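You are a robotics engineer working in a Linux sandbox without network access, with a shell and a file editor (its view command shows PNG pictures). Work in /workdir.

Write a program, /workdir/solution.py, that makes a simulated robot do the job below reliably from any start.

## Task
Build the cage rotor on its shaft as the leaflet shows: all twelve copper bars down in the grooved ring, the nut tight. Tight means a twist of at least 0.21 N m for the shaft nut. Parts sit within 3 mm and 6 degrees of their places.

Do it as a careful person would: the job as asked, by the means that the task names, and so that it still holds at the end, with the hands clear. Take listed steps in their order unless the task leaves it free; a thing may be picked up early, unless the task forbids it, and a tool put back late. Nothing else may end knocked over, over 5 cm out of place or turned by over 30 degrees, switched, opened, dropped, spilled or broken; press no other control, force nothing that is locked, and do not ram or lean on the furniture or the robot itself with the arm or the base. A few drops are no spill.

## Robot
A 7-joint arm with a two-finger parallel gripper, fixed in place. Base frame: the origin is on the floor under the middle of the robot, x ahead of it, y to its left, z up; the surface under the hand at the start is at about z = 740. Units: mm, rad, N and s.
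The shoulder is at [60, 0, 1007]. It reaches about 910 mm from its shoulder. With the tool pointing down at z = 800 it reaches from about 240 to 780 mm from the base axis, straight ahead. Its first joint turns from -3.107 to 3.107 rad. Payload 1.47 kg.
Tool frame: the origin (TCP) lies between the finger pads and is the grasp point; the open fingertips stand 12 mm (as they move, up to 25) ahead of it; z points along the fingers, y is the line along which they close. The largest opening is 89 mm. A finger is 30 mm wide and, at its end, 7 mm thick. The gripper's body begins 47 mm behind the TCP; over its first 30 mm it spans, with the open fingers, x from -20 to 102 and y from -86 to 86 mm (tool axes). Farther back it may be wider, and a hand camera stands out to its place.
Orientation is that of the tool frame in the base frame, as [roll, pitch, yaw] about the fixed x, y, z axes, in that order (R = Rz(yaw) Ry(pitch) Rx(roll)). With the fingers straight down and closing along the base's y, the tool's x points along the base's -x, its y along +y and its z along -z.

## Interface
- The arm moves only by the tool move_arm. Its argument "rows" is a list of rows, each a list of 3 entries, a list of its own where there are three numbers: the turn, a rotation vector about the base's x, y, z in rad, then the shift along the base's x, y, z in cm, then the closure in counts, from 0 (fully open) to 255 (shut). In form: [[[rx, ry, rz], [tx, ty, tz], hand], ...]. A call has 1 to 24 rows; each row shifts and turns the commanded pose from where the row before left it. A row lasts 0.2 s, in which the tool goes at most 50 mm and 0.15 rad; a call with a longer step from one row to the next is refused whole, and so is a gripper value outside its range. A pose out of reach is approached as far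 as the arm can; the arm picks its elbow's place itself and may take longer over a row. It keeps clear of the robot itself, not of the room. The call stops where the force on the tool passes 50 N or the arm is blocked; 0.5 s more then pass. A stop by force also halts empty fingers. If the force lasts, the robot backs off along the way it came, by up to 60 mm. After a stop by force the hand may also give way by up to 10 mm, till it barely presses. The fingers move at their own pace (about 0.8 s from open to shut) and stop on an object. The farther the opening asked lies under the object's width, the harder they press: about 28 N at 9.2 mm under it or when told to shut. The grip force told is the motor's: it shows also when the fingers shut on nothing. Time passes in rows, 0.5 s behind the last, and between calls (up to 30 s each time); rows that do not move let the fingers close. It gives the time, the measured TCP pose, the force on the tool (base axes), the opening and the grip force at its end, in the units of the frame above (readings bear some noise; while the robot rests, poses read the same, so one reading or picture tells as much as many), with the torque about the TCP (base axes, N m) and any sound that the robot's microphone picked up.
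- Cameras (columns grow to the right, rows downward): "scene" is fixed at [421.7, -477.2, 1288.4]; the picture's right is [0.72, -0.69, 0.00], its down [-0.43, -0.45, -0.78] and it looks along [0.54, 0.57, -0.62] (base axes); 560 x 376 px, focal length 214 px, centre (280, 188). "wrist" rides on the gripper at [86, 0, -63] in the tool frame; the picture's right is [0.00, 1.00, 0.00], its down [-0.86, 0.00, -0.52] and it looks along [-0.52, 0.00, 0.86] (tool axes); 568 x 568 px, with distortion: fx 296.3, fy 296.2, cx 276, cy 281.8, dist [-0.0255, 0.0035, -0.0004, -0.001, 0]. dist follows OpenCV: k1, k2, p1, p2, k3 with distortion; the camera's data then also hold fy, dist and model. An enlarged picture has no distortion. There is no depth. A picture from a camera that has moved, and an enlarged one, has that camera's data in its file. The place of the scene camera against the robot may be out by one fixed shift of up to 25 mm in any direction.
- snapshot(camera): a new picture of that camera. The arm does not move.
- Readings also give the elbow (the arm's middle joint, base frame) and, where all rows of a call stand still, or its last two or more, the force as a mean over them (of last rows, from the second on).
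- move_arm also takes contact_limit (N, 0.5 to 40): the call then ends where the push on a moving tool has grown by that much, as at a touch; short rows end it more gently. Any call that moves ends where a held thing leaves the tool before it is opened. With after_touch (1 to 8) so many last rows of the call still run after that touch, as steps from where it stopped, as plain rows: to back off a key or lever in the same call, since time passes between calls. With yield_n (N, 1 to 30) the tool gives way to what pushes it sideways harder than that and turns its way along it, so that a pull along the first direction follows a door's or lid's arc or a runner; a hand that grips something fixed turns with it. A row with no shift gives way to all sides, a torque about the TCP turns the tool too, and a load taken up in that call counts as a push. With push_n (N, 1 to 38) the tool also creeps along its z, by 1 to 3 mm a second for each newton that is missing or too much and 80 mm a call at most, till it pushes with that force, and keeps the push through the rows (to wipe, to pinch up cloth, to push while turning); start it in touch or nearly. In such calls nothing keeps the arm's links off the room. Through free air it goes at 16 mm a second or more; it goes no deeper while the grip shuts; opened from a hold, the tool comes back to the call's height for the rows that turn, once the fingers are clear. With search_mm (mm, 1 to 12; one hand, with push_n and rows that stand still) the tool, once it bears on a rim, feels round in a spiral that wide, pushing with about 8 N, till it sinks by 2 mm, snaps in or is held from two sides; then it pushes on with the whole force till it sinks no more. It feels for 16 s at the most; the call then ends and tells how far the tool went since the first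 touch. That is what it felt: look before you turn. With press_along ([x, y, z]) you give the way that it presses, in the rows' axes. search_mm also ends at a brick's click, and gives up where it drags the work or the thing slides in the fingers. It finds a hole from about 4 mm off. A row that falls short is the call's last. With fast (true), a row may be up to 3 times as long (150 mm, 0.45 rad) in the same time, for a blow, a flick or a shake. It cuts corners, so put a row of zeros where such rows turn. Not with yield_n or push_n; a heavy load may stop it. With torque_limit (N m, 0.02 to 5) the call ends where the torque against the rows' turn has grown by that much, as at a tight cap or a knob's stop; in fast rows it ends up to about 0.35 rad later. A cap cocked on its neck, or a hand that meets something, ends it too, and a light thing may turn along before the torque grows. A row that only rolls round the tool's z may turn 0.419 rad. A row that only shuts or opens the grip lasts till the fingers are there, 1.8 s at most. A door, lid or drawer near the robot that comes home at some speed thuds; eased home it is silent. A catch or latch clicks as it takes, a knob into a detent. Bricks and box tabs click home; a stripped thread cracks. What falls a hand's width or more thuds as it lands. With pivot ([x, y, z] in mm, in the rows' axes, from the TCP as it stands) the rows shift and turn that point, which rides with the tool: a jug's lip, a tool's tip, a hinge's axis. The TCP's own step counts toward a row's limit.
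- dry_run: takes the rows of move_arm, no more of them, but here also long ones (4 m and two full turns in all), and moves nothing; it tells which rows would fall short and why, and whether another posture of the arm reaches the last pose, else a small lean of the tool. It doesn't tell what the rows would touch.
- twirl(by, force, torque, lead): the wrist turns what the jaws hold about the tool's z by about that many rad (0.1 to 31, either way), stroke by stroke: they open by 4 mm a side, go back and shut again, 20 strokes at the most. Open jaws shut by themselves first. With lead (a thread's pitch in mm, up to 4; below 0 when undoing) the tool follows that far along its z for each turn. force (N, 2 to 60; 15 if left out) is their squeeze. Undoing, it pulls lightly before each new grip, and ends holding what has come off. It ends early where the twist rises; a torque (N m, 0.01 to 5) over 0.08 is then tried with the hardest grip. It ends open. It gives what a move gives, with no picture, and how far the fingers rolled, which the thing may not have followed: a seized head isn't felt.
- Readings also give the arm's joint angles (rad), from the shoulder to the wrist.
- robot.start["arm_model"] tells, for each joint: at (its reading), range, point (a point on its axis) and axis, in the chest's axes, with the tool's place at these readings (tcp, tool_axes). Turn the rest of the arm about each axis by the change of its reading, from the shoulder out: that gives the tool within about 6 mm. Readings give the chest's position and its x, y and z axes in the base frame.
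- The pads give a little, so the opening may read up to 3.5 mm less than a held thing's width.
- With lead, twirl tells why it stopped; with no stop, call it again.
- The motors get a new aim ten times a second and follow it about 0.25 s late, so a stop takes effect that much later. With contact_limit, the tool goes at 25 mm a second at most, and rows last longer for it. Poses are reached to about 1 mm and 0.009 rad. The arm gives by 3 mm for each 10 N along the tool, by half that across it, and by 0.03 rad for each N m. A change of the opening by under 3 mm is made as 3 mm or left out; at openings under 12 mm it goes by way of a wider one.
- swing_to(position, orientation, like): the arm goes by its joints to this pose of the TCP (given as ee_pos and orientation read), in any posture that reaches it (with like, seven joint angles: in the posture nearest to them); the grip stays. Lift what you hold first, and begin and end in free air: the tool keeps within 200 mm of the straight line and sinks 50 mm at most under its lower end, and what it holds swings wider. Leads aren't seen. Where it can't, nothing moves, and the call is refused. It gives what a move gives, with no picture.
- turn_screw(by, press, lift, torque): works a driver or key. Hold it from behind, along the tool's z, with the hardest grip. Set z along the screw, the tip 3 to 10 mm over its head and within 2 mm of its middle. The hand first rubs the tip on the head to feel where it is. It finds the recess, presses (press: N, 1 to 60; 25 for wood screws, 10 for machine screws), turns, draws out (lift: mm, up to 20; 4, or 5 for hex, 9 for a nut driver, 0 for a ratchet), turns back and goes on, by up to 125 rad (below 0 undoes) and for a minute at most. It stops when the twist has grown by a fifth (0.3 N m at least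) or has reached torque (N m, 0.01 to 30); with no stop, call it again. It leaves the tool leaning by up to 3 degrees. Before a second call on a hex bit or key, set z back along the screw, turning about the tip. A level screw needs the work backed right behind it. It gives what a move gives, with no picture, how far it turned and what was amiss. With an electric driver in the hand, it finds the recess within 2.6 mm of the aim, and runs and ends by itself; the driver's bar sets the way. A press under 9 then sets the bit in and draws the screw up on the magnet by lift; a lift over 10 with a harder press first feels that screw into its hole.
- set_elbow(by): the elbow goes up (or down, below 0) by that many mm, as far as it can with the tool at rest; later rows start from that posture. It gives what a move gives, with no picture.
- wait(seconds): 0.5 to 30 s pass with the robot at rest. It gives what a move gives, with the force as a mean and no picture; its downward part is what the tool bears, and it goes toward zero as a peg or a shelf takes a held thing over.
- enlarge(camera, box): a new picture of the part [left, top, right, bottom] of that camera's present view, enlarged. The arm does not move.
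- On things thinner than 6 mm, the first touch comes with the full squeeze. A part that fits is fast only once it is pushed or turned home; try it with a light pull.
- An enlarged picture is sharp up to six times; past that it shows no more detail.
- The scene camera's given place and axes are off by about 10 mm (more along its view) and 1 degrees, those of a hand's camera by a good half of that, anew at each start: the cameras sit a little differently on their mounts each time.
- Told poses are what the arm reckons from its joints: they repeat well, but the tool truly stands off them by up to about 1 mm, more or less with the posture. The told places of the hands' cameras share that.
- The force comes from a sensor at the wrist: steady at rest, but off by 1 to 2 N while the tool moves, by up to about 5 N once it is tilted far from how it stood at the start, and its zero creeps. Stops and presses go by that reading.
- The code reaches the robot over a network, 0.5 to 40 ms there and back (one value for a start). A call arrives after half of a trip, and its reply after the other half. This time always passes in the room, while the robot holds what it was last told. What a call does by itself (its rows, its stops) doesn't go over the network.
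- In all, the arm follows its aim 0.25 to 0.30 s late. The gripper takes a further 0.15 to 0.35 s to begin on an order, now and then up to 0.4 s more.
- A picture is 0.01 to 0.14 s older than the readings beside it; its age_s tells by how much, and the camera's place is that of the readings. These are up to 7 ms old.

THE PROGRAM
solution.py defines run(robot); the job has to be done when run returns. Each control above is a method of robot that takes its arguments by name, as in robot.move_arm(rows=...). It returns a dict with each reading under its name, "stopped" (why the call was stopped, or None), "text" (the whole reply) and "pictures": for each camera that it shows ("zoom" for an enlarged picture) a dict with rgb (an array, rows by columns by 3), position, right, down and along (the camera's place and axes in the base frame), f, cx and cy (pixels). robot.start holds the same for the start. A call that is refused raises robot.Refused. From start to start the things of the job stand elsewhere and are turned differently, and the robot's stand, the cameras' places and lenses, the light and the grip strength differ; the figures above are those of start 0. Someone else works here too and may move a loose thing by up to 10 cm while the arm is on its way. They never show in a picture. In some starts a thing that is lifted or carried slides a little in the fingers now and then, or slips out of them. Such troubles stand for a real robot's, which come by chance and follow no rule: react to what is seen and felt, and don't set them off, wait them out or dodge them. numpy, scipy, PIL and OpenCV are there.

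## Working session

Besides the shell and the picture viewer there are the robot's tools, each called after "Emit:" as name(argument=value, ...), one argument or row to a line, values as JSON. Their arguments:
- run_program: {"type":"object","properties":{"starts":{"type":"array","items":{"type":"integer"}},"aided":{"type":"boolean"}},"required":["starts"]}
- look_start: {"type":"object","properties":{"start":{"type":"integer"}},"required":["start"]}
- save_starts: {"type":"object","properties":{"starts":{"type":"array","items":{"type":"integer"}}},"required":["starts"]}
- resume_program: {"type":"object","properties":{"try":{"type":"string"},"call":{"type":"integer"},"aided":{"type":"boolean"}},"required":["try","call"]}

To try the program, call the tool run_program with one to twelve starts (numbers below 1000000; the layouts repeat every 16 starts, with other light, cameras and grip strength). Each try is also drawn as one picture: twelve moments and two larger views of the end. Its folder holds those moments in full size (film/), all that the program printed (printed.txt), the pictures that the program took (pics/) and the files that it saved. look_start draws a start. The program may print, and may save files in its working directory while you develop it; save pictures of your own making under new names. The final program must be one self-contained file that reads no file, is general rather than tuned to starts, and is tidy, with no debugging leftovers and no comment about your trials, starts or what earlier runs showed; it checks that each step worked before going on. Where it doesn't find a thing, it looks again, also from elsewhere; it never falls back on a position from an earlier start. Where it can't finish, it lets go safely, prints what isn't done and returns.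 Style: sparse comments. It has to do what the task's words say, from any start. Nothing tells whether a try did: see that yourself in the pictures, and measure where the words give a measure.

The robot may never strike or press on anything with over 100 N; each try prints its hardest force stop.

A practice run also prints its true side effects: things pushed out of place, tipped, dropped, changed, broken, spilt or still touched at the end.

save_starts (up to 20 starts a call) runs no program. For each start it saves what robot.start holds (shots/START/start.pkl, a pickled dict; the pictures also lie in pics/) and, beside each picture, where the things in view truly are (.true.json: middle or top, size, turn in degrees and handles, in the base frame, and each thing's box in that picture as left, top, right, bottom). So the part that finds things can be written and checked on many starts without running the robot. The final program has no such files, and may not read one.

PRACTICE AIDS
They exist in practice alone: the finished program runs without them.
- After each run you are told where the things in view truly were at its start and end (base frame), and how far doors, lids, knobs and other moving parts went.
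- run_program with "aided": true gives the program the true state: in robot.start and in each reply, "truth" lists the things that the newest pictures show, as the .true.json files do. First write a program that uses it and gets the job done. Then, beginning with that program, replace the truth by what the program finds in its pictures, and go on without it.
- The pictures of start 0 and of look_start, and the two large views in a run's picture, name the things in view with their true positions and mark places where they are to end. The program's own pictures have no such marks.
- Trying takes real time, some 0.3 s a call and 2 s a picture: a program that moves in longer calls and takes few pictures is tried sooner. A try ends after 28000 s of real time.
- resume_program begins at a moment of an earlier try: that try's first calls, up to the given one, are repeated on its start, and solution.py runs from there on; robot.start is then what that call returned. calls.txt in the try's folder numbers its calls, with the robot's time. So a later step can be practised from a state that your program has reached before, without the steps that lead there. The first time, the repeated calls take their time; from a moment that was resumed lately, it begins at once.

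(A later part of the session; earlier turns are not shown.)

```bash
cd /workdir; for s in 17 19 22 27; do echo == $s; grep -n "STEP 2[01]" runs/016_start$s/log.txt; awk '/=== STEP 20/{f=1} f' runs/016_start$s/log.txt | grep -v "^  #" | cut -c1-220 | tail -40; done
```

```text
== 17
915:=== STEP 20 after call 617
941:=== STEP 21 after call 633
=== STEP 20 after call 617
grasp shaft nut 0.0 11.912 [ 696.91 -235.48  766.71   -0.35   -0.     -0.  ] 45.0
grasp shaft nut 0.0 11.912 [ 696.91 -235.48  766.71   -0.35   -0.     -0.  ] 45.0
flat shaft nut [ 696.77 -236.24  746.36] [-0.14 -0.76  0.36] 0.969
grasp shaft nut 0.0 12.021 [ 696.77 -236.24  766.71   -0.36   -0.     -0.  ] 45.0
flat shaft nut [ 697.26 -236.26  747.25] [ 0.49 -0.02  1.25] 0.974
in hand shaft nut 0.881 [ 0.36 -0.07 20.83] [-0.51 -0.07 -0.69] [-0.   -0.51 -0.  ] 
in hand shaft nut 0.866 [ 0.36 -0.04 20.87] [-0.    0.03  0.04] [ 0. -0.  0.] 
   feed from 894.78 to 875.3 fix [-0.38  0.66 -0.    0.01 -0.04 -0.05] aside [0.04 0.03 0.   0.   0.   0.  ]
on shaft shaft nut 0.919 [ 0.75 -0.06  1.63] -0.0
=== STEP 21 after call 633
on shaft shaft nut 0.696 [1.81 0.28 5.98] -0.577
Traceback (most recent call last):
  File "solution.py", line 1915, in build
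    step()
    ~~~~^^
  File "solution.py", line 1865, in tighten
    gap, twist = self.reach_nut(seat), AIMED_TWIST if attempt < 6 else 1.15 * TIGHT
                 ~~~~~~~~~~~~~~^^^^^^
  File "solution.py", line 1853, in reach_nut
    raise Failed('the nut is not on the shaft')
<run_path>.Failed: the nut is not on the shaft

STOPPED the nut is not on the shaft
== 19
649:=== STEP 20 after call 422
675:=== STEP 21 after call 438
=== STEP 20 after call 422
grasp shaft nut 0.0 32.141 [ 481.83 -203.14  766.71   -0.45   -0.     -0.  ] 45.0
grasp shaft nut 0.0 32.141 [ 481.83 -203.14  766.71   -0.45   -0.     -0.  ] 45.0
flat shaft nut [ 482.57 -202.24  746.48] [0.75 0.91 0.48] 0.906
grasp shaft nut 0.0 31.355 [ 482.57 -202.24  766.71   -0.45   -0.     -0.  ] 45.0
flat shaft nut [ 483.1  -202.14  746.8 ] [0.53 0.1  0.8 ] 0.99
in hand shaft nut 0.839 [ 0.07 -0.27 19.81] [ 0.   -0.27 -0.78] [ 0. -0. -0.] 
in hand shaft nut 0.86 [ 0.07 -0.26 19.81] [0. 0. 0.] [-0.  0. -0.] 
   feed from 895.101 to 875.3 fix [-0.37 -0.24  0.    0.08 -0.15  0.01] aside [-0.01 -0.04  0.    0.    0.    0.  ]
on shaft shaft nut 0.89 [ 0.23 -0.09  1.28] 0.0
=== STEP 21 after call 438
on shaft shaft nut 0.645 [-1.73  1.79 -2.8 ] 9.341
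Traceback (most recent call last):
  File "solution.py", line 1915, in build
    step()
    ~~~~^^
  File "solution.py", line 1865, in tighten
    gap, twist = self.reach_nut(seat), AIMED_TWIST if attempt < 6 else 1.15 * TIGHT
                 ~~~~~~~~~~~~~~^^^^^^
  File "solution.py", line 1853, in reach_nut
    raise Failed('the nut is not on the shaft')
<run_path>.Failed: the nut is not on the shaft

STOPPED the nut is not on the shaft
== 22
570:=== STEP 20 after call 373
615:=== STEP 21 after call 401
=== STEP 20 after call 373
grasp shaft nut 8.838 27.447 [ 752.6  -255.57  768.79   -0.35   -0.07   -0.2 ] 45.0
grasp shaft nut 8.838 27.447 [ 752.6  -255.57  768.79   -0.35   -0.07   -0.2 ] 45.0
flat shaft nut [ 757.78 -257.78  748.13] [ 0.88 -0.62  2.13] 0.917
grasp shaft nut 8.838 26.605 [ 753.48 -256.19  768.79   -0.35   -0.07   -0.2 ] 45.0
flat shaft nut [ 757.71 -257.98  747.43] [-0.06 -0.2   1.43] 0.99
in hand shaft nut 0.848 [-0.85  0.54 21.75] [ 0.24  0.54 -1.1 ] [-0.  0.  0.] 
set down shaft nut 0.019 [ 503.76 -343.72  768.29   -0.66   -0.13   -0.17]
grasp shaft nut 0.0 47.462 [ 506.35 -346.41  766.71   -0.66   -0.     -0.  ] 45.0
grasp shaft nut 0.0 47.462 [ 506.35 -346.41  766.71   -0.66   -0.     -0.  ] 45.0
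flat shaft nut [ 506.84 -346.75  747.4 ] [ 0.49 -0.34  1.4 ] 0.99
grasp shaft nut 0.0 47.233 [ 506.84 -346.75  766.71   -0.66   -0.     -0.  ] 45.0
flat shaft nut [ 506.83 -347.14  747.02] [-0.01 -0.39  1.02] 0.969
in hand shaft nut 0.869 [ 1.02  0.53 19.11] [-0.    0.53 -0.94] [-0. -0.  0.] 
in hand shaft nut 0.822 [ 1.02  0.53 19.12] [-0.    0.    0.01] [-0. -0. -0.] 
   feed from 895.234 to 875.3 fix [-1.02  0.04  0.    0.19  0.1   0.17] aside [-0.03  0.    0.    0.    0.    0.  ]
on shaft shaft nut 0.919 [ 0.66 -0.13  1.37] 0.0
=== STEP 21 after call 401
on shaft shaft nut 0.715 [1.79 0.69 5.37] -1.727
Traceback (most recent call last):
  File "solution.py", line 1915, in build
    step()
    ~~~~^^
  File "solution.py", line 1865, in tighten
    gap, twist = self.reach_nut(seat), AIMED_TWIST if attempt < 6 else 1.15 * TIGHT
                 ~~~~~~~~~~~~~~^^^^^^
  File "solution.py", line 1853, in reach_nut
    raise Failed('the nut is not on the shaft')
<run_path>.Failed: the nut is not on the shaft

STOPPED the nut is not on the shaft
== 27
581:=== STEP 20 after call 380
607:=== STEP 21 after call 396
=== STEP 20 after call 380
grasp shaft nut 0.0 39.006 [ 429.77 -439.71  766.71   -0.87   -0.     -0.  ] 45.0
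grasp shaft nut 0.0 39.006 [ 429.77 -439.71  766.71   -0.87   -0.     -0.  ] 45.0
flat shaft nut [ 429.9  -440.62  747.17] [ 0.14 -0.91  1.17] 0.99
grasp shaft nut 0.0 39.306 [ 429.9  -440.62  766.71   -0.87   -0.     -0.  ] 45.0
flat shaft nut [ 430.   -440.58  747.23] [0.09 0.04 1.23] 0.979
in hand shaft nut 0.972 [ 0.04 -0.53 20.02] [ 0.   -0.53 -1.07] [0. 0. 0.] 
in hand shaft nut 0.931 [ 0.04 -0.53 20.02] [-0. -0.  0.] [ 0. -0. -0.] 
   feed from 895.287 to 875.3 fix [ 0.01  0.29 -0.   -0.04  0.07 -0.04] aside [0.01 0.03 0.   0.   0.   0.  ]
on shaft shaft nut 0.969 [ 0.51 -0.09  1.21] -0.0
=== STEP 21 after call 396
on shaft shaft nut 0.616 [ 0.2   0.21 -0.81] -0.0
Traceback (most recent call last):
  File "solution.py", line 1915, in build
    step()
    ~~~~^^
  File "solution.py", line 1865, in tighten
    gap, twist = self.reach_nut(seat), AIMED_TWIST if attempt < 6 else 1.15 * TIGHT
                 ~~~~~~~~~~~~~~^^^^^^
  File "solution.py", line 1853, in reach_nut
    raise Failed('the nut is not on the shaft')
<run_path>.Failed: the nut is not on the shaft

STOPPED the nut is not on the shaft
```

```bash
cd /workdir; cat src/a_head.py src/b_view.py
```

```text
"""Builds a cage rotor: grooved ring, four packs, twelve bars, drilled ring, collar, nut.

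Units are mm, rad and N, in the robot's base frame. A frame is a 4x4 matrix; a stance
of the tool is [x, y, z, yaw, lean x, lean y], where yaw points toward the hand camera.
"""
import contextlib
import itertools
from dataclasses import dataclass

import cv2
import numpy as np
from scipy.spatial import ConvexHull
from scipy.spatial.transform import Rotation

X, Y, Z = np.eye(3)
TABLE = 740.0
SHOULDER = np.array([60.0, 0.0, 1007.0])

# The fixture, as heights over the floor.
PLATE_TOP, CHUCK_TOP, SHOULDER_TOP = TABLE + 12, TABLE + 44, TABLE + 54
STACK_TOP, THREAD_TOP, SHAFT_TOP = TABLE + 110, TABLE + 141, TABLE + 151
BAR_SEAT, NUT_START = TABLE + 48, TABLE + 135
HOLE_CIRCLE, THREAD_PITCH = 22.5, 1.5
HOLE_ANGLES = np.arange(12) * np.pi / 6
BOLTS = np.array([[x, y, 0] for x in (-43, 43) for y in (-53, 53)])

RACK_TOP, BAR_IN_RACK = TABLE + 30, TABLE + 6
RACK_HALF = (98.0, 36.0)
RACK_HOLES = np.array([[32 * (i - 2.5), y, 0] for y in (-22, 22) for i in range(6)])

SPOTS = np.stack(np.meshgrid(np.arange(200, 1150, 4.0), np.arange(-850, 750, 4.0), TABLE), axis=-1)[:, :, 0]


@dataclass(frozen=True)
class Kind:
    name: str
    radius: float
    height: float
    bore: float = 0.0
    hole: float = 0.0
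    copper: bool = False
    gap: float = 2.0  # from its underside up to the fingertips


GROOVED = Kind('grooved ring', 29, 10, 16, copper=True)
PACK = Kind('lamination pack', 29, 14, 8.2, hole=3.3)
BAR = Kind('copper bar', 3, 74, copper=True)
LYING_BAR = Kind('section of a lying bar', 3, 6, gap=0.6)
DRILLED = Kind('drilled ring', 29, 10, 16, hole=3.5, copper=True)
COLLAR = Kind('spacer collar', 13, 16, 8.25, gap=4)
NUT = Kind('shaft nut', 14.5, 12, 8.2)


class Failed(Exception):
    """A step didn't work."""


def log(*words):  #D
    with open('log.txt', 'a') as file:  #D
        with np.printoptions(precision=2, suppress=True, linewidth=200):  #D
            print(*[round(float(w), 3) if isinstance(w, (float, np.floating)) else w for w in words], file=file)  #D
#D
#D
# ---------------------------------------------------------------- geometry

def norm(v):
    return float(np.linalg.norm(v))


def unit(v):
    return v / np.maximum(np.linalg.norm(v, axis=-1, keepdims=True), 1e-9)


def wrap(angle, period=2 * np.pi):
    return (angle + period / 2) % period - period / 2


def heading(angle):
    return np.array([np.cos(angle), np.sin(angle), 0.0])


def bearing(v):
    return float(np.arctan2(v[1], v[0]))


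def rotation(vector):
    return Rotation.from_rotvec(vector).as_matrix()


def turn_of(matrix):
    return Rotation.from_matrix(matrix).as_rotvec()


def swing(a, b):
    """The shortest turn from direction a to direction b."""
    axis = np.cross(a, b)
    return axis / max(norm(axis), 1e-12) * np.arctan2(norm(axis), a @ b)


def frame(position, axes=np.eye(3)):
    result = np.eye(4)
    result[:3, :3], result[:3, 3] = axes, position
    return result


def upright(position, yaw=0.0):
    return frame(position, rotation(yaw * Z))


def inverse(pose):
    return np.linalg.inv(pose)


def carry(pose, points):
    return np.asarray(points) @ pose[:3, :3].T + pose[:3, 3]


def nudged(pose, twist):
    """The pose shifted, and turned about its own origin, along the base's axes."""
    return frame(pose[:3, 3] + twist[:3], rotation(twist[3:]) @ pose[:3, :3])


def tilt_of(pose):
    return float(np.arccos(min(1.0, abs(pose[2, 2]))))


def azimuth(position):
    return bearing(position[:2] - SHOULDER[:2])


def stance(position, yaw, tilt=0.0):
    """A positive tilt raises the camera and points the fingers toward its side."""
    position = np.asarray(position, float)
    yaw = azimuth(position) + wrap(yaw - azimuth(position))
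    return np.r_[position, yaw, tilt * np.sin(yaw), -tilt * np.cos(yaw)]


def frame_of(q):
    return frame(q[:3], rotation([q[4], q[5], 0]) @ rotation(q[3] * Z) @ np.diag([1.0, -1, -1]))


def stance_of(pose, near_yaw=None):
    lean = swing(-Z, pose[:3, 2])
    yaw = bearing(rotation(-lean) @ pose[:3, 0])
    near_yaw = azimuth(pose[:3, 3]) if near_yaw is None else near_yaw
    return np.r_[pose[:3, 3], near_yaw + wrap(yaw - near_yaw), lean[:2]]


def shifted(q, by):
    return np.r_[q[:3] + by, q[3:]]


# ---------------------------------------------------------------- pictures

def told_frame(picture):
    u, _, v = np.linalg.svd(np.transpose([picture['right'], picture['down'], picture['along']]))
    return frame(picture['position'], u @ v)


def mounted(told, mount):
    return told @ frame(mount[:3], rotation(mount[3:]))


def sample(image, pixels):
    flat = np.asarray(pixels, np.float32).reshape(-1, 2)
    padded = np.vstack([flat, np.zeros((-len(flat) % 1024, 2), np.float32)]).reshape(-1, 1024, 2)
    values = cv2.remap(image, padded, None, cv2.INTER_LINEAR, borderMode=cv2.BORDER_REPLICATE)
    return values.reshape(-1, *image.shape[2:])[:len(flat)].reshape(*pixels.shape[:-1], *image.shape[2:])


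def edge_field(tones):
    """Edge directions as double-angle vectors, whose length saturates for clear edges."""
    gx = cv2.Sobel(tones, cv2.CV_32F, 1, 0, scale=1 / 8)
    gy = cv2.Sobel(tones, cv2.CV_32F, 0, 1, scale=1 / 8)
    xx, yy, xy = (gx * gx).sum(2), (gy * gy).sum(2), (gx * gy).sum(2)
    floor = max(0.15 ** 2, 6 * float(np.median(xx + yy)))
    return np.dstack([xx - yy, 2 * xy]) / (xx + yy + floor)[..., None], np.sqrt(floor)


class View:
    """One picture with its camera; mount is the shared correction of the camera's pose."""

    def __init__(self, picture, mount):
        self.rgb = np.asarray(picture['rgb'], np.float32)
        self.f, self.centre = picture['f'], np.array([picture['cx'], picture['cy']])
        self.told, self.mount = told_frame(picture), mount
        self.tones = cv2.GaussianBlur(np.sqrt(self.rgb + 4), (0, 0), 0.8)
        self.field, self.grain = edge_field(self.tones)

    @property
    def pose(self):
        return mounted(self.told, self.mount)

    @property
    def eye(self):
        return self.pose[:3, 3]

    def project(self, points):
        seen = carry(inverse(self.pose), points)
        return seen[..., :2] / np.maximum(seen[..., 2:], 1) * self.f + self.centre

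    def inside(self, pixels, border=3):
        return ((pixels > border) & (pixels < np.array(self.rgb.shape[1::-1]) - 1 - border)).all(-1)

    def scale(self, point):
        """Pixels to the millimetre."""
        return self.f / max(carry(inverse(self.pose), point)[2], 20)

    def on_plane(self, pixels, z):
        rays = np.c_[(np.reshape(pixels, (-1, 2)) - self.centre) / self.f, np.ones(np.size(pixels) // 2)]
        rays = rays @ self.pose[:3, :3].T
        return self.eye + rays * ((z - self.eye[2]) / np.minimum(rays[:, 2], -0.3))[:, None]

    def colour(self, points):
        return sample(self.rgb, self.project(points))

    def plan(self, z):
        """The picture laid on the plane z, one pixel to the mm, with its validity and origin."""
        rows, columns = self.rgb.shape[:2]
        corners = self.on_plane([[0, 0], [columns, 0], [0, rows], [columns, rows]], z)[:, :2]
        low = np.maximum(corners.min(0), [120, -800]).astype(int)
        high = np.maximum(np.minimum(corners.max(0), [1080, 620]).astype(int), low + 80)
        x, y = np.meshgrid(np.arange(low[0], high[0]), np.arange(low[1], high[1]))
        pixels = self.project(np.dstack([x, y, np.full(x.shape, z)]))
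        blur = 0.4 * self.scale(np.r_[(low + high) / 2, z])
        return sample(cv2.GaussianBlur(self.rgb, (0, 0), blur), pixels), self.inside(pixels), low

    def normals(self, points, tangents):
        pixels = self.project(points)
        along = self.project(points + 0.01 * tangents) - pixels
        along /= np.maximum(np.linalg.norm(along, axis=-1, keepdims=True), 1e-12)
        return pixels, along[..., ::-1] * [-1, 1]

    def agreement(self, points, tangents, field=None):
        """How clearly an edge of the expected direction runs through each point."""
        pixels, normal = self.normals(points, tangents)
        found = sample(self.field if field is None else field, pixels)
        nx, ny = normal[..., 0], normal[..., 1]
        return (found[..., 0] * (nx * nx - ny * ny) + found[..., 1] * 2 * nx * ny) * self.inside(pixels)

    def edge_offsets(self, points, tangents, spread):
        """For each point: pixels per mm of its motion, pixels to the edge nearby, and a weight."""
        pixels, normal = self.normals(points, tangents)
        steps = np.linspace(-2.5 * spread - 1, 2.5 * spread + 1, int(min(61, 10 * spread + 9)))
        line = pixels[:, None] + normal[:, None] * steps[:, None]
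        side = max(0.7, spread / 12) * normal[:, None]
        strength = np.linalg.norm(sample(self.tones, line + side) - sample(self.tones, line - side), axis=2)
        pull = strength ** 3 * np.exp(-steps ** 2 / (2 * spread ** 2)) + 1e-12
        offset = (pull * steps).sum(1) / pull.sum(1)
        strength = (pull * strength).sum(1) / pull.sum(1)
        weight = self.inside(pixels) * strength ** 2 / (strength ** 2 + (4 * self.grain) ** 2)
        slope = np.stack([((self.project(points + 0.01 * axis) - pixels) * normal).sum(1) / 0.01
                          for axis in (X, Y, Z)], axis=1)
        return slope, offset, weight / (1 + (offset / spread) ** 2)
```

```bash
cd /workdir; sed -n 1,330p src/c_find.py
```

```text
# ---------------------------------------------------------------- shapes
# A shape maps the eye's place, in the thing's own frame, to the curves seen from there.
# A curve is an array of points with their tangents.

def circle(radius, z, centre=(0, 0), count=48):
    a = (np.arange(count) + 0.5) * 2 * np.pi / count
    return np.c_[centre[0] + radius * np.cos(a), centre[1] + radius * np.sin(a), np.full(count, z),
                 -np.sin(a), np.cos(a), np.zeros(count)]


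def line(a, b, count=16):
    a, b = np.array(a, float), np.array(b, float)
    return np.c_[np.linspace(a, b, count), np.tile((b - a) / norm(b - a), (count, 1))]


def rectangle(half_x, half_y, z):
    sides = [line([s * half_x, -0.85 * half_y, z], [s * half_x, 0.85 * half_y, z]) for s in (-1, 1)]
    return np.vstack(sides + [line([-0.85 * half_x, s * half_y, z], [0.85 * half_x, s * half_y, z]) for s in (-1, 1)])


def flanks(radius, low, high, eye, centre=(0, 0), count=8):
    """The two lines that bound a cylinder as the eye sees it."""
    toward = eye[:2] - centre
    spread = np.arccos(min(1.0, radius / max(norm(toward), 1e-6)))
    feet = [np.r_[centre, 0] + radius * heading(bearing(toward) + s * spread) for s in (-1, 1)]
    return np.vstack([line(foot + low * Z, foot + high * Z, count) for foot in feet])


def facing(curve, eye):
    return curve[((eye - curve[:, :3])[:, :2] * curve[:, :2]).sum(1) > 0]


def unhidden(curve, eye, radius, low, high):
    """Drops the points that a cylinder on the z axis hides."""
    rays = curve[:, None, :3] + (eye - curve[:, None, :3]) * np.linspace(0.01, 0.9, 80)[:, None]
    within = (np.hypot(rays[..., 0], rays[..., 1]) < radius) & (rays[..., 2] > low) & (rays[..., 2] < high)
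    return curve[~within.any(1)]


def part_shape(kind):
    """A ring about its middle; the keyway lies along x and the groove opens toward z."""
    def curves(eye):
        side = 1 if eye[2] > 0 else -1
        face = side * (kind.height / 2 - 0.8)
        found = [circle(kind.radius, face, count=72), circle(kind.bore, face)]
        if kind.hole:
            found.append(np.vstack([circle(kind.hole, face, HOLE_CIRCLE * heading(a)[:2], 12) for a in HOLE_ANGLES]))
        if kind is GROOVED and side > 0:
            found += [circle(26.4, face), circle(18.6, face)]
        if norm(eye[:2]) > kind.radius + 0.25 * abs(eye[2]):
            found.append(np.vstack([facing(circle(kind.radius, -face), eye), flanks(kind.radius, -face, face, eye, count=4)]))
        return found
    return curves


def on_shaft(shape, pose):
    """The shape of a part at this pose, less what the shaft hides."""
    top = SHAFT_TOP - pose[2, 3]
    return lambda eye: [unhidden(curve, eye, 9.5, 0, top) for curve in shape(eye)]


def fixture_shape(eye):
    """About the foot of the shaft's axis, on the table."""
    lower = [circle(15.5, 52.9), circle(33, 42.6, count=72), rectangle(55, 65, 10.8)]
    for radius, low, high in ((10.5, 54, 141), (7, 141, 151), (32.5, 12, 42)):
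        lower = [unhidden(curve, eye, radius, low, high) for curve in lower]
    return [circle(4.5, 151.1, count=32), circle(6, 149.6, count=32), *lower]


def key_shape(eye):
    """The key's outer edges and its foot, for a key along x."""
    edges = [line([10.3, y, 58], [10.3, y, 107], 24) for y in (-2, 2)]
    return [unhidden(curve, eye, 8.3, 54, 141) for curve in edges]


def rack_shape(eye):
    """About the middle of its top."""
    holes = np.vstack([circle(4, 0, hole[:2], 10) for hole in RACK_HOLES])
    return [rectangle(*RACK_HALF, -0.7), holes]


def standing_bar_shape(length):
    """The top of a bar that stands out by that length."""
    return lambda eye: [flanks(3, 38 - length, 35, eye, count=20), circle(2, 37, count=24), circle(3, 36, count=32)]


# ---------------------------------------------------------------- fitting

SLIDE, SLIDE_TURN, MOVE, MOVE_TURN, ANY = [0, 1], [0, 1, 5], [0, 1, 2], [0, 1, 2, 5], [0, 1, 2, 3, 4, 5]


def curves_at(view, shape, pose):
    return [curve for curve in shape(carry(inverse(pose), view.eye)) if len(curve)] or [circle(1, 0)]


def placed(curve, pose):
    return carry(pose, curve[:, :3]), curve[:, 3:] @ pose[:3, :3].T


def grid(*spans):
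    """All twists with the given (index, reach, step) spans."""
    axes = [[0.0]] * 6
    for index, reach, step in spans:
        axes[index] = np.arange(-reach, reach + step / 2, step)
    return np.array(list(itertools.product(*axes)))


def search(view, shape, pose, twists, blur):
    """The best of the poses that the twists give, judged on edges blurred by so many mm."""
    field = cv2.GaussianBlur(view.field, (0, 0), max(0.8, blur * view.scale(pose[:3, 3])))
    curves = curves_at(view, shape, pose)
    shares = np.concatenate([np.full(len(curve), 1 / len(curve)) for curve in curves])
    points, tangents = placed(np.vstack(curves), frame(np.zeros(3), pose[:3, :3]))
    scores = []
    for batch in np.array_split(twists, len(twists) // 500 + 1):
        turns = rotation(batch[:, 3:]).transpose(0, 2, 1)
        moved = points @ turns + (pose[:3, 3] + batch[:, :3])[:, None]
        scores.append(view.agreement(moved, tangents @ turns, field) @ shares)
    return nudged(pose, twists[np.concatenate(scores).argmax()])


def spreads(view, pose, start):
    """Search widths in pixels, from start mm down to about a pixel."""
    widest = max(1.5, start * view.scale(pose[:3, 3]))
    return np.r_[np.geomspace(widest, 1.3, 10), 1.3, 1.3]


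def refine(view, shape, pose, free, start=1.0, axes=np.eye(3)):
    """Draws the shape onto the edges; free lists the shifts and turns, along axes, that may change."""
    basis = np.kron(np.eye(2), axes)[:, free]
    damping = np.diag(np.array([0.05, 0.05, 0.05, 20, 20, 20])[free])
    for spread in spreads(view, pose, start):
        points, tangents = placed(np.vstack(curves_at(view, shape, pose)), pose)
        slope, offset, weight = view.edge_offsets(points, tangents, spread)
        rows = np.c_[slope, np.cross(points - pose[:3, 3], slope)] @ basis
        step = np.linalg.solve(rows.T * weight @ rows + damping, rows.T * weight @ offset)
        pose = nudged(pose, basis @ step * 1.3)
    return pose


def support(view, shape, pose):
    """For each curve, the share of it that runs along an edge."""
    shares = []
    for curve in curves_at(view, shape, pose):
        points, tangents = placed(curve, pose)
        pixels, normal = view.normals(points, tangents)
        slack = max(1.0, 0.25 * view.scale(pose[:3, 3]))
        double = np.c_[normal[:, 0] ** 2 - normal[:, 1] ** 2, 2 * normal[:, 0] * normal[:, 1]]
        near = [(sample(view.field, pixels + s * slack * normal) * double).sum(1) for s in (-1, 0, 1)]
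        shares.append(np.mean((np.max(near, axis=0) > 0.45) & view.inside(pixels)))
    return np.array(shares)


def calibrate(views, fixture):
    """Finds the fixture's pose and the camera's true seat on the hand from several views."""
    mount, sights = views[0].mount, []
    for view in views:
        pose = search(view, fixture_shape, fixture, grid((0, 30, 3), (1, 30, 3), (2, 24, 4)), 2.0)
        pose = search(view, fixture_shape, pose, grid((0, 3, 1), (1, 3, 1), (2, 6, 1.5)), 0.7)
        pose = refine(view, fixture_shape, pose, MOVE_TURN, 1.5)
        pose = refine(view, fixture_shape, pose, ANY, 0.6)
        log('sight', pose[:3, 3], support(view, fixture_shape, pose))  #D
        if support(view, fixture_shape, pose).mean() > 0.6:
            points, tangents = placed(np.vstack(curves_at(view, fixture_shape, pose)), pose)
            sights.append((view, carry(inverse(pose), points), *view.normals(points, tangents)))
    if len(sights) < 4:
        return None
    for _ in range(6):
        rows, errors = [], []
        for view, local, pixels, normal in sights:
            points, axes = carry(fixture, local), view.pose[:3, :3]
            now = view.project(points)
            slope = np.stack([((view.project(points + 0.01 * a) - now) * normal).sum(1) / 0.01 for a in (X, Y, Z)], 1)
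            rows.append(np.c_[-slope @ axes, -np.cross(points - view.eye, slope) @ axes,
                              slope[:, :2], np.cross(points - fixture[:3, 3], slope)[:, 2]])
            errors.append(((pixels - now) * normal).sum(1))
        step = np.linalg.lstsq(np.vstack(rows), np.concatenate(errors), rcond=None)[0]
        mount += step[:6]
        fixture = nudged(fixture, np.r_[step[6:8], 0, 0, 0, step[8]])
    log('mount', mount[:3], mount[3:] * 100, 'fixture', fixture[:3, 3], bearing(fixture[:, 0]), 'rms', [round(float(np.std(e)), 2) for e in errors])  #D
    return fixture if np.std(np.concatenate(errors)) < 3 else None


def key_bearing(views, fixture):
    """The direction in which the dark key stands out from the shaft."""
    def darkness(angle):
        pose, found = upright(fixture[:3, 3], angle), []
        for view in views:
            if heading(angle) @ (view.eye - fixture[:3, 3]) > 35:
                edges = np.mean([view.agreement(*placed(c, pose)).mean() for c in curves_at(view, key_shape, pose)])
                face = view.colour(placed(line([10.3, 0, 58], [10.3, 0, 107]), pose)[0])
                found.append(edges - np.median(face[:, 2]) / np.median(view.rgb[..., 2]))
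        return np.mean(found) if found else -9
    angles = np.radians(np.arange(0, 360, 3.0))
    best = angles[np.argmax([darkness(a) for a in angles])]
    log('key', np.sort([darkness(a) for a in angles])[::-1][:12])  #D
    angles = best + np.radians(np.arange(-3, 3.1, 0.5))
    return wrap(angles[np.argmax([darkness(a) for a in angles])])


# ---------------------------------------------------------------- finding

@dataclass(eq=False)
class Thing:
    kind: Kind
    pose: np.ndarray
    score: float = 0.0
    fallen: bool = False

    @property
    def place(self):
        return self.pose[:3, 3]


def redness(rgb):
    return (rgb[..., 0] - rgb[..., 2]) / (rgb[..., 0] + rgb[..., 2] + 20)


def coppery(rgb):
    return (redness(rgb) > 0.25) & (rgb[..., 1] < 0.64 * rgb[..., 0])


def round_places(view, z):
    """Places on the plane z where the picture shows a circle of a part's size."""
    plan, valid, origin = view.plan(z)
    field = edge_field(cv2.GaussianBlur(np.sqrt(plan + 4), (0, 0), 0.6))[0] * valid[..., None]
    y, x = np.mgrid[-33:34, -33:34]
    radius, double, places = np.hypot(x, y), 2 * np.arctan2(y, x), []
    for radii, kinds in (((28.7,), (PACK, DRILLED, GROOVED)), ((13.5, 8), (NUT, COLLAR))):
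        ring = sum(np.exp(-(radius - r) ** 2 / 1.5) / r for r in radii)
        score = sum(cv2.filter2D(field[..., i].astype(np.float32), -1, (ring * wave(double) / ring.sum()).astype(np.float32))
                    for i, wave in enumerate((np.cos, np.sin)))
        peaks = np.argwhere((score > 0.33) & (score == cv2.dilate(score, np.ones((25, 25)))))
        peaks = sorted(peaks, key=lambda peak: -score[tuple(peak)])[:10]
        places += [(np.r_[origin + peak[::-1], z], kinds) for peak in peaks]
    return places


def face_colour(view, kind, pose):
    side = np.sign(carry(inverse(pose), view.eye)[2])
    radius = {PACK: 15, DRILLED: 27.5, GROOVED: 22.5}.get(kind, (kind.radius + kind.bore) / 2)
    return np.median(view.colour(placed(circle(radius, side * kind.height / 2), pose)[0]), axis=0)


def judged(view, kind, pose, shape=None):
    """The part with a score for how well the picture bears it out."""
    shares = support(view, shape or part_shape(kind), pose)
    score = shares[:4 if kind is GROOVED else 3 if kind.hole else 2]
    if (redness(face_colour(view, kind, pose)) > 0.22) != kind.copper:
        score = score * 0.5
    return Thing(kind, pose, float(score.mean() + score.min()) / 2)


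def keyway_marks(view, pose):
    """For each hole of a pack, how uneven its face is just outside the bore, where the keyway would be."""
    z = np.sign(carry(inverse(pose), view.eye)[2]) * PACK.height / 2
    patch = np.array([[r, y, z] for r in np.arange(9.7, 11.8, 0.25) for y in np.arange(-2.5, 2.6, 0.25)])
    marks = []
    for angle in HOLE_ANGLES:
        tones = sample(view.tones, view.project(carry(pose @ upright([0, 0, 0], angle), patch)))
        marks.append(np.linalg.norm(tones - np.median(tones, axis=0), axis=1).mean())
    return np.log(marks / np.median(marks))


def fit_flat(view, kind, place, reach=2.0):
    """Fits a part that lies flat near the place."""
    shape, pose = part_shape(kind), upright(place)
    spans = [(0, reach, 1), (1, reach, 1)] + ([(5, np.pi / 12, np.pi / 60)] if kind.hole else [])
    pose = search(view, shape, pose, grid(*spans), 0.6)
    return judged(view, kind, refine(view, shape, pose, SLIDE_TURN if kind.hole else SLIDE, 0.7))


def level_axes(tool):
    """Upright axes whose y is the line along which the fingers close."""
    return rotation((bearing(tool[:, 1]) - np.pi / 2) * Z)


def fit_held_ring(view, kind, held, threaded):
    """Fits a ring that should be at that pose in the tool's frame; slides are assumed only as far as needed."""
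    expected, axes = view.tool @ held, level_axes(view.tool)
    shape, best = on_shaft(part_shape(kind), expected) if threaded else part_shape(kind), Thing(kind, expected, -1)
    usual = ANY if kind.hole else ANY[:5] if kind is GROOVED else [1, 2]
    for more, spans in (([], []), ([4], [(2, 16, 1), (4, 0.5, 0.025)]), ([0, 4], [(0, 12, 1.5), (2, 15, 1.5), (4, 0.5, 0.05)])):
        pose = search(view, shape, expected, grid(*spans) @ np.kron(np.eye(2), axes).T, 0.7)
        for start in (1.0, 0.4):
            pose = refine(view, shape, pose, sorted({*usual, *more}), start, axes)
        shares = support(view, shape, pose)[:3]
        score = (shares.mean() + shares.min()) / 2
        if DEBUG: log('   held', more, shares, (inverse(view.tool) @ pose)[:3, 3] - held[:3, 3])  #D
        if score > best.score + 0.08:
            best = Thing(kind, pose, score)
        if best.score > 0.8:
            break
    return best


def foot_in_sight(view, pose):
    """The point on the held bar's line that the camera sees where its foot is, and how clear that end is."""
    heights, window = np.arange(-80, 15, 0.2), np.r_[np.ones(40), -np.ones(40)] / 40
    front = bearing(carry(inverse(pose), view.eye))
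    lines = [3 * heading(front + aside) + np.outer(heights, Z) for aside in (-0.5, 0, 0.5)]
    copper = np.clip(5 * redness(view.colour(carry(pose, lines))).max(0) - 0.5, 0, 1)
    contrast = np.convolve(copper, window, 'valid')
    return carry(pose, (heights[contrast.argmax() + 40] - 0.3) * Z), contrast.max()


def swung_to(foot, pose, tool):
    """The held bar with its foot at that place, as it still passes between the pads."""
    grip = carry(pose, carry(inverse(pose) @ tool, 14 * Z)[2] * Z)
    axes = rotation(swing(pose[:3, 2], grip - foot)) @ pose[:3, :3]
    return frame(foot + 37 * axes[:, 2], axes)


def fit_held_bar(view, held):
    """The end of the copper gives the line of sight to the foot; the top shows how far along it the foot is."""
    expected, axes = view.tool @ held, view.tool[:3, :3]
    foot, contrast = foot_in_sight(view, expected)
    ray = unit(foot - view.eye)
    field = cv2.GaussianBlur(view.field, (0, 0), 0.3 * view.scale(carry(expected, 37 * Z)))
    aside = -0.12 * carry(inverse(view.tool), view.eye)[1] * axes[:, 1]

    def copper(points):
        red, green, _ = view.colour(points + aside).T
        return np.clip((red - green) / (red + green + 10), 0.06, 0.2).mean()

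    def match(depth):
        pose = swung_to(foot + depth * ray, expected, view.tool)
        points, tangents = placed(circle(2, 37, count=24), pose)
        across = abs(tangents @ axes[:, 1])
        back = -heading(bearing(carry(inverse(pose), view.eye)))
```

```bash
cd /workdir; sed -n 330,570p src/c_find.py
```

```text
        back = -heading(bearing(carry(inverse(pose), view.eye)))
        shank, beyond = np.outer(np.linspace(26, 37, 12), Z), 37 * Z + np.outer(np.linspace(3, 12, 12), back)
        risen = max(0, (pose - expected)[:3, 3] @ expected[:3, 2])
        return (view.agreement(points, tangents, field) @ across / across.sum() - 0.003 * abs(depth) - 0.03 * risen
                + 5 * (copper(carry(pose, shank)) - copper(carry(pose, beyond))))

    depth = max(np.arange(-45, 45, 0.3), key=match)
    if DEBUG: log('   depth', depth, contrast, match(depth), match(0))  #D
    pose = swung_to(foot + depth * ray, expected, view.tool)
    pose = refine(view, lambda eye: [flanks(3, -35, -15, eye, count=30)], pose, [1], 0.4, axes)
    off_centre = carry(inverse(view.tool), pose[:3, 3])[1]
    return Thing(BAR, frame((np.clip(off_centre, -0.6, 0.6) - off_centre) * axes[:, 1]) @ pose, contrast)


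def fit_standing_bar(view, top, floor, twists, free):
    """Fits an upright bar whose top is near the given one."""
    pose = search(view, standing_bar_shape(10), upright(top - 37 * Z), twists, 0.3)
    shape = standing_bar_shape(max(6, pose[2, 3] + 37 - floor))
    pose = refine(view, shape, pose, free, 0.4, rotation(bearing(view.eye - top) * Z))
    shares = support(view, shape, pose)
    copper = redness(np.median(view.colour(carry(pose, np.outer(np.linspace(28, 37, 10), Z))), axis=0)) > 0.2
    return Thing(BAR, pose, shares.mean() * (1 if copper else 0.5))


def fit_on_shaft(view, kind, seated, reach):
    """Fits a ring on the shaft, up to that far over its seat, where it may also lie askew."""
    play = kind.bore - 6 if reach > 5 else 0
    spans = [(2, reach / 2 + 1.5, 1 if play else 0.5), (0, play, max(1, play / 5)), (1, play, max(1, play / 5))]
    turns = [(5, np.pi / 12, np.pi / 45)] if kind.hole else []
    plain = on_shaft(part_shape(kind), seated)
    pose = search(view, lambda eye: plain(eye)[:2] if play else plain(eye), nudged(seated, np.r_[reach / 2 * Z, 0, 0, 0]),
                  grid(*spans, *([] if play else turns)), 1.0 if play else 0.5)
    shape = on_shaft(part_shape(kind), pose)
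    if play:
        pose = refine(view, lambda eye: shape(eye)[:2], pose, [0, 1, 2, 3, 4], 2.0)
        pose = search(view, shape, pose, grid(*turns), 0.5)
    pose = refine(view, shape, pose, (ANY if kind.hole else ANY[:5]) if play else (MOVE_TURN if kind.hole else MOVE), 0.8)
    return judged(view, kind, pose, shape)


def stands_in(views, hole):
    """Whether a bar stands in that hole of the rack."""
    marks = []
    for view in views:
        points = hole + np.outer(np.linspace(15, 48, 12), Z)
        if view.inside(view.project(points), 15).all():
            shifts = grid((0, 3, 1), (1, 3, 1))[:, :3]
            marks.append(max(coppery(view.colour(points + shift)).mean() for shift in shifts))
    if DEBUG: log('   stands', np.array(marks))  #D
    return bool(marks) and np.mean(marks) > 0.6


def flat_parts(view, level=TABLE):
    """The parts that lie flat on the level."""
    found = []
    for place, kinds in round_places(view, level + 12):
        pixel = view.project(place)
        fits = [fit_flat(view, kind, view.on_plane(pixel, level + kind.height - 0.8)[0] - (kind.height / 2 - 0.8) * Z, 1)
                for kind in kinds]
        if kinds[0] is NUT:
            fits = [max(fits, key=lambda fit: small_part_match(view, fit))]
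        found.append(max(fits, key=lambda fit: fit.score))
        if DEBUG: log('   cand', place, [(f.kind.name[:5], round(f.score, 2), face_colour(view, f.kind, f.pose).round()) for f in fits])  #D
    return distinct([thing for thing in found if thing.score > 0.6])


def small_part_match(view, thing):
    """Tells the nut from the collar, by their sizes and the bright face of the nut."""
    shape = part_shape(thing.kind)
    edges = np.mean([view.agreement(*placed(c, thing.pose)).mean() for c in curves_at(view, shape, thing.pose)[:2]])
    around = np.median(view.colour(placed(circle(24, -thing.kind.height / 2), thing.pose)[0]), axis=0)
    shine = np.log((face_colour(view, thing.kind, thing.pose)[1] + 5) / (0.6 * around[1] + 5))
    return edges + 0.3 * np.clip(shine, -1, 1) * (1 if thing.kind is NUT else -1)


def distinct(things):
    kept = []
    for thing in sorted(things, key=lambda t: -t.score - t.kind.radius / 50):
        if all(norm((thing.place - other.place)[:2]) > 0.8 * (thing.kind.radius + other.kind.radius) for other in kept):
            kept.append(thing)
    return kept


def patches(mask, origin, least, most):
    """Middle and direction of the long side of each patch of a fitting area."""
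    mask = cv2.morphologyEx(mask.astype(np.uint8), cv2.MORPH_CLOSE, np.ones((5, 5)))
    mask = cv2.morphologyEx(mask, cv2.MORPH_OPEN, np.ones((9, 9)))
    for contour in cv2.findContours(mask, cv2.RETR_EXTERNAL, cv2.CHAIN_APPROX_SIMPLE)[0]:
        middle, (width, height), angle = cv2.minAreaRect(contour)
        if least < width * height < most:
            yield origin + middle, np.radians(angle + (90 if height > width else 0))


def best_of(view, shape, guesses, twists, least):
    found = []
    for pose in guesses:
        pose = search(view, shape, pose, twists, 2.0)
        pose = refine(view, shape, refine(view, shape, pose, SLIDE_TURN, 2.5), MOVE_TURN, 1.0)
        found.append((support(view, shape, pose).mean(), pose))
        if DEBUG: log('   patch', pose[:3, 3], bearing(pose[:, 0]), support(view, shape, pose))  #D
    return [entry for entry in found if entry[0] > least]


def fixtures_in(view):
    plan, valid, origin = view.plan(PLATE_TOP)
    red, green, blue = plan.transpose(2, 0, 1)
    mask = valid & (green > 1.12 * red + 2) & (green > 1.02 * blue)
    guesses = [upright(np.r_[middle, TABLE], angle + turn)
               for middle, angle in patches(mask, origin, 8000, 24000) for turn in (0, np.pi / 2)]
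    return best_of(view, fixture_shape, guesses, grid((0, 15, 3), (1, 15, 3), (5, 0.1, 0.05)), 0.6)


def racks_in(view):
    plan, valid, origin = view.plan(RACK_TOP)
    mask = valid & (redness(plan) > 0.15) & (plan[..., 1] > 0.6 * plan[..., 0])
    guesses = [upright(np.r_[middle, RACK_TOP], angle) for middle, angle in patches(mask, origin, 9000, 32000)]
    return best_of(view, rack_shape, guesses, grid((0, 21, 3), (1, 21, 3), (5, 0.2, 0.04)), 0.5)


def bare_table(views):
    """A map of the SPOTS that show the blue table in one of the views."""
    bare = np.zeros(SPOTS.shape[:2], bool)
    for view in views:
        pixels = view.project(SPOTS)
        rgb = sample(view.rgb, pixels)
        blue = (redness(rgb) < -0.08) & (rgb[..., 2] > 1.08 * rgb[..., 1])
        bare |= view.inside(pixels) & blue & (rgb[..., 2] > 0.45 * np.median(view.rgb[..., 2]))
    labels = cv2.connectedComponents(cv2.morphologyEx(bare.astype(np.uint8), cv2.MORPH_OPEN, np.ones((3, 3))))[1]
    table = labels == np.bincount(labels[labels > 0], minlength=2).argmax()
    return cv2.morphologyEx(table.astype(np.uint8), cv2.MORPH_CLOSE, np.ones((3, 3))) > 0


def leaflet_in(views, shaft):
    """The frame at the middle of the leaflet's foot, x pointing into it, and half its width."""
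    size = np.array([460, 1000])
    origin = shaft[:2] + [60, -500]
    x, y = np.meshgrid(np.arange(0, size[0], 2.0), np.arange(0, size[1], 2.0))
    points = np.dstack([x + origin[0], y + origin[1], np.full(x.shape, TABLE)])
    paper = np.full(x.shape, np.nan)
    for view in views:
        pixels = view.project(points)
        seen = view.inside(pixels) & (pixels[..., 1] < view.centre[1])
        paper = np.fmin(paper, np.where(seen, redness(sample(view.rgb, pixels)) > -0.08, np.nan))
    paper = np.nan_to_num(paper, nan=0.5).astype(np.float32)
    along, best = np.arange(-480, 480, 4.0), (0, None)
    for angle, depth in itertools.product(np.arange(-0.4, 0.41, 0.02), np.arange(120, 360, 4.0)):
        foot = shaft[:2] + [depth, 0] + along[:, None] * heading(angle + np.pi / 2)[:2]
        behind, before = (sample(paper, (foot + d * heading(angle)[:2] - origin) / 2) for d in (5, -5))
        runs = np.convolve(behind - before, np.ones(85) / 85, 'same')
        if runs.max() > best[0]:
            best = runs.max(), upright(np.r_[foot[runs.argmax()], TABLE], angle)
    log('leaflet', best[0], best[1][:3, 3], bearing(best[1][:, 0]))  #D
    return best[1] if best[0] > 0.5 else None


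# ---------------------------------------------------------------- fallen parts

def has_colour(rgb, kind):
    """Steel is told from the blue table, the green plate and the wooden rack by being grey or dark."""
    if kind.copper:
        return coppery(rgb)
    hue, (red, green, blue) = redness(rgb), rgb.transpose(2, 0, 1)
    table = np.median(rgb[hue <= np.median(hue)], axis=0)
    grey = (hue > 0.5 * min(redness(table), -0.2)) & (hue < 0.13) & (green < 1.08 * np.maximum(red, blue) + 2)
    grey &= (green < 1.15 * table[1]) | (kind is NUT)
    grey |= rgb.max(2) < 0.22 * table[2]
    return cv2.morphologyEx(grey.astype(np.uint8), cv2.MORPH_OPEN, np.ones((5, 5))) > 0


def strange_patches(view, kind, known):
    """A map of the patches that have the kind's colour and size and that nothing known explains, and their middles."""
    coloured = has_colour(cv2.GaussianBlur(view.rgb, (0, 0), 1.0), kind) & ~fingers_in(view)
    rows, columns = np.nonzero(coloured[::3, ::3])
    strange = np.zeros_like(coloured[::3, ::3], np.uint8)
    strange[rows, columns] = ~known(view.eye, view.on_plane(3 * np.c_[columns, rows], TABLE))
    side, whole = 2 * kind.radius * kind.height, np.pi * kind.radius ** 2
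    _, labels, stats, middles = cv2.connectedComponentsWithStats(cv2.dilate(strange, np.ones((3, 3))))
    places = view.on_plane(3 * middles, TABLE + 8)
    areas = 9 * np.bincount(labels[strange > 0], minlength=len(places)) / np.array([view.scale(p) for p in places]) ** 2
    pieces = (areas < 4 * (side + whole)) & (areas > 0)
    kept = np.kron(pieces[labels] & (strange > 0), np.ones((3, 3)))[1:, 1:]
    kept = np.pad(kept, ((0, 1), (0, 1)))[:coloured.shape[0], :coloured.shape[1]]
    return (coloured * (0.3 + 0.7 * kept)).astype(np.float32), list(places[pieces & (areas > 0.25 * side)])


def fallen_shape(kind):
    """The outline of a part as seen from its +x and +z sides, and points within it."""
    radius, half, step = kind.radius - 0.3, kind.height / 2 - 0.4, (kind.radius + kind.height) / 12
    around, along = max(4, int(2 * np.pi * radius / step)), max(2, int(kind.height / step))
    far = circle(radius, -half, count=around)
    outline = [circle(radius, half, count=around), far[far[:, 0] > 0], flanks(kind.radius, -half, half, 1e4 * X, count=along)]
    if kind is BAR:
        return np.vstack(outline), np.outer(np.linspace(-36, 36, 24), Z)
    outline.append(circle(kind.bore, half, count=int(around * kind.bore / kind.radius)))
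    return np.vstack(outline), circle(kind.radius - 3, 0, count=24)[:, :3]


def fit_fallen(views, maps, kind, near):
    """Fits a part in any attitude to several views, by a random search that narrows down."""
    random, (outline, within) = np.random.default_rng(0), fallen_shape(kind)

    def turns_to(view, places, axes):
        toward = view.eye - places
        z = axes * np.sign((axes * toward).sum(1, keepdims=True))
        y = unit(np.cross(z, toward))
        return np.stack([np.cross(y, z), y, z], axis=1)

    def judge(view, colours, blur, places, axes):
        colours, field = (cv2.GaussianBlur(image, (0, 0), blur * view.scale(near)) for image in (colours, view.field))
        turns = turns_to(view, places, axes)
        edges = view.agreement(places[:, None] + outline[:, :3] @ turns, outline[:, 3:] @ turns, field)
        return edges.mean(1), sample(colours, view.project(places[:, None] + within @ turns)).mean(1)

    places = np.r_[near[:2], TABLE] + random.uniform([-100, -100, 0], [100, 100, 100], (8000, 3))
    axes = unit(random.normal(size=places.shape))
    for blur in np.geomspace(9, 0.35, 22):
        depth = kind.radius * np.hypot(axes[:, 0], axes[:, 1]) + kind.height / 2 * abs(axes[:, 2])
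        places[:, 2] = np.maximum(places[:, 2], TABLE + depth - 1)
        edges, colours = np.stack([judge(view, colours, blur, places, axes) for view, colours in zip(views, maps)], axis=1)
        parents = np.tile(np.argsort(-(2 * edges + colours).mean(0))[:150], 16)
        noise = blur * random.lognormal(size=(len(parents), 1)) * random.normal(size=(2, len(parents), 3))
        noise[:, :150] = 0
        noise[1, -600:] *= 100
        places, axes = places[parents] + 0.7 * noise[0], unit(axes[parents] + noise[1] / max(kind.radius, kind.height / 2))
    poses = [frame(places[0], turns_to(view, places[:1], axes[:1])[0].T) for view in views]
    score = np.mean([support(view, lambda eye: [outline], pose) for view, pose in zip(views, poses)])
    colour = np.median(colours[:, parents[0]])
    log('fallen', kind.name, places[0], axes[0], 'support', score, 'colour', colour)  #D
    pose = frame(places[0], rotation(swing(Z, axes[0] * np.sign(axes[0, 2]))))
    return Thing(kind, pose, score * (colour > 0.4), fallen=True)


DEBUG = False  #D
#D
#D
```

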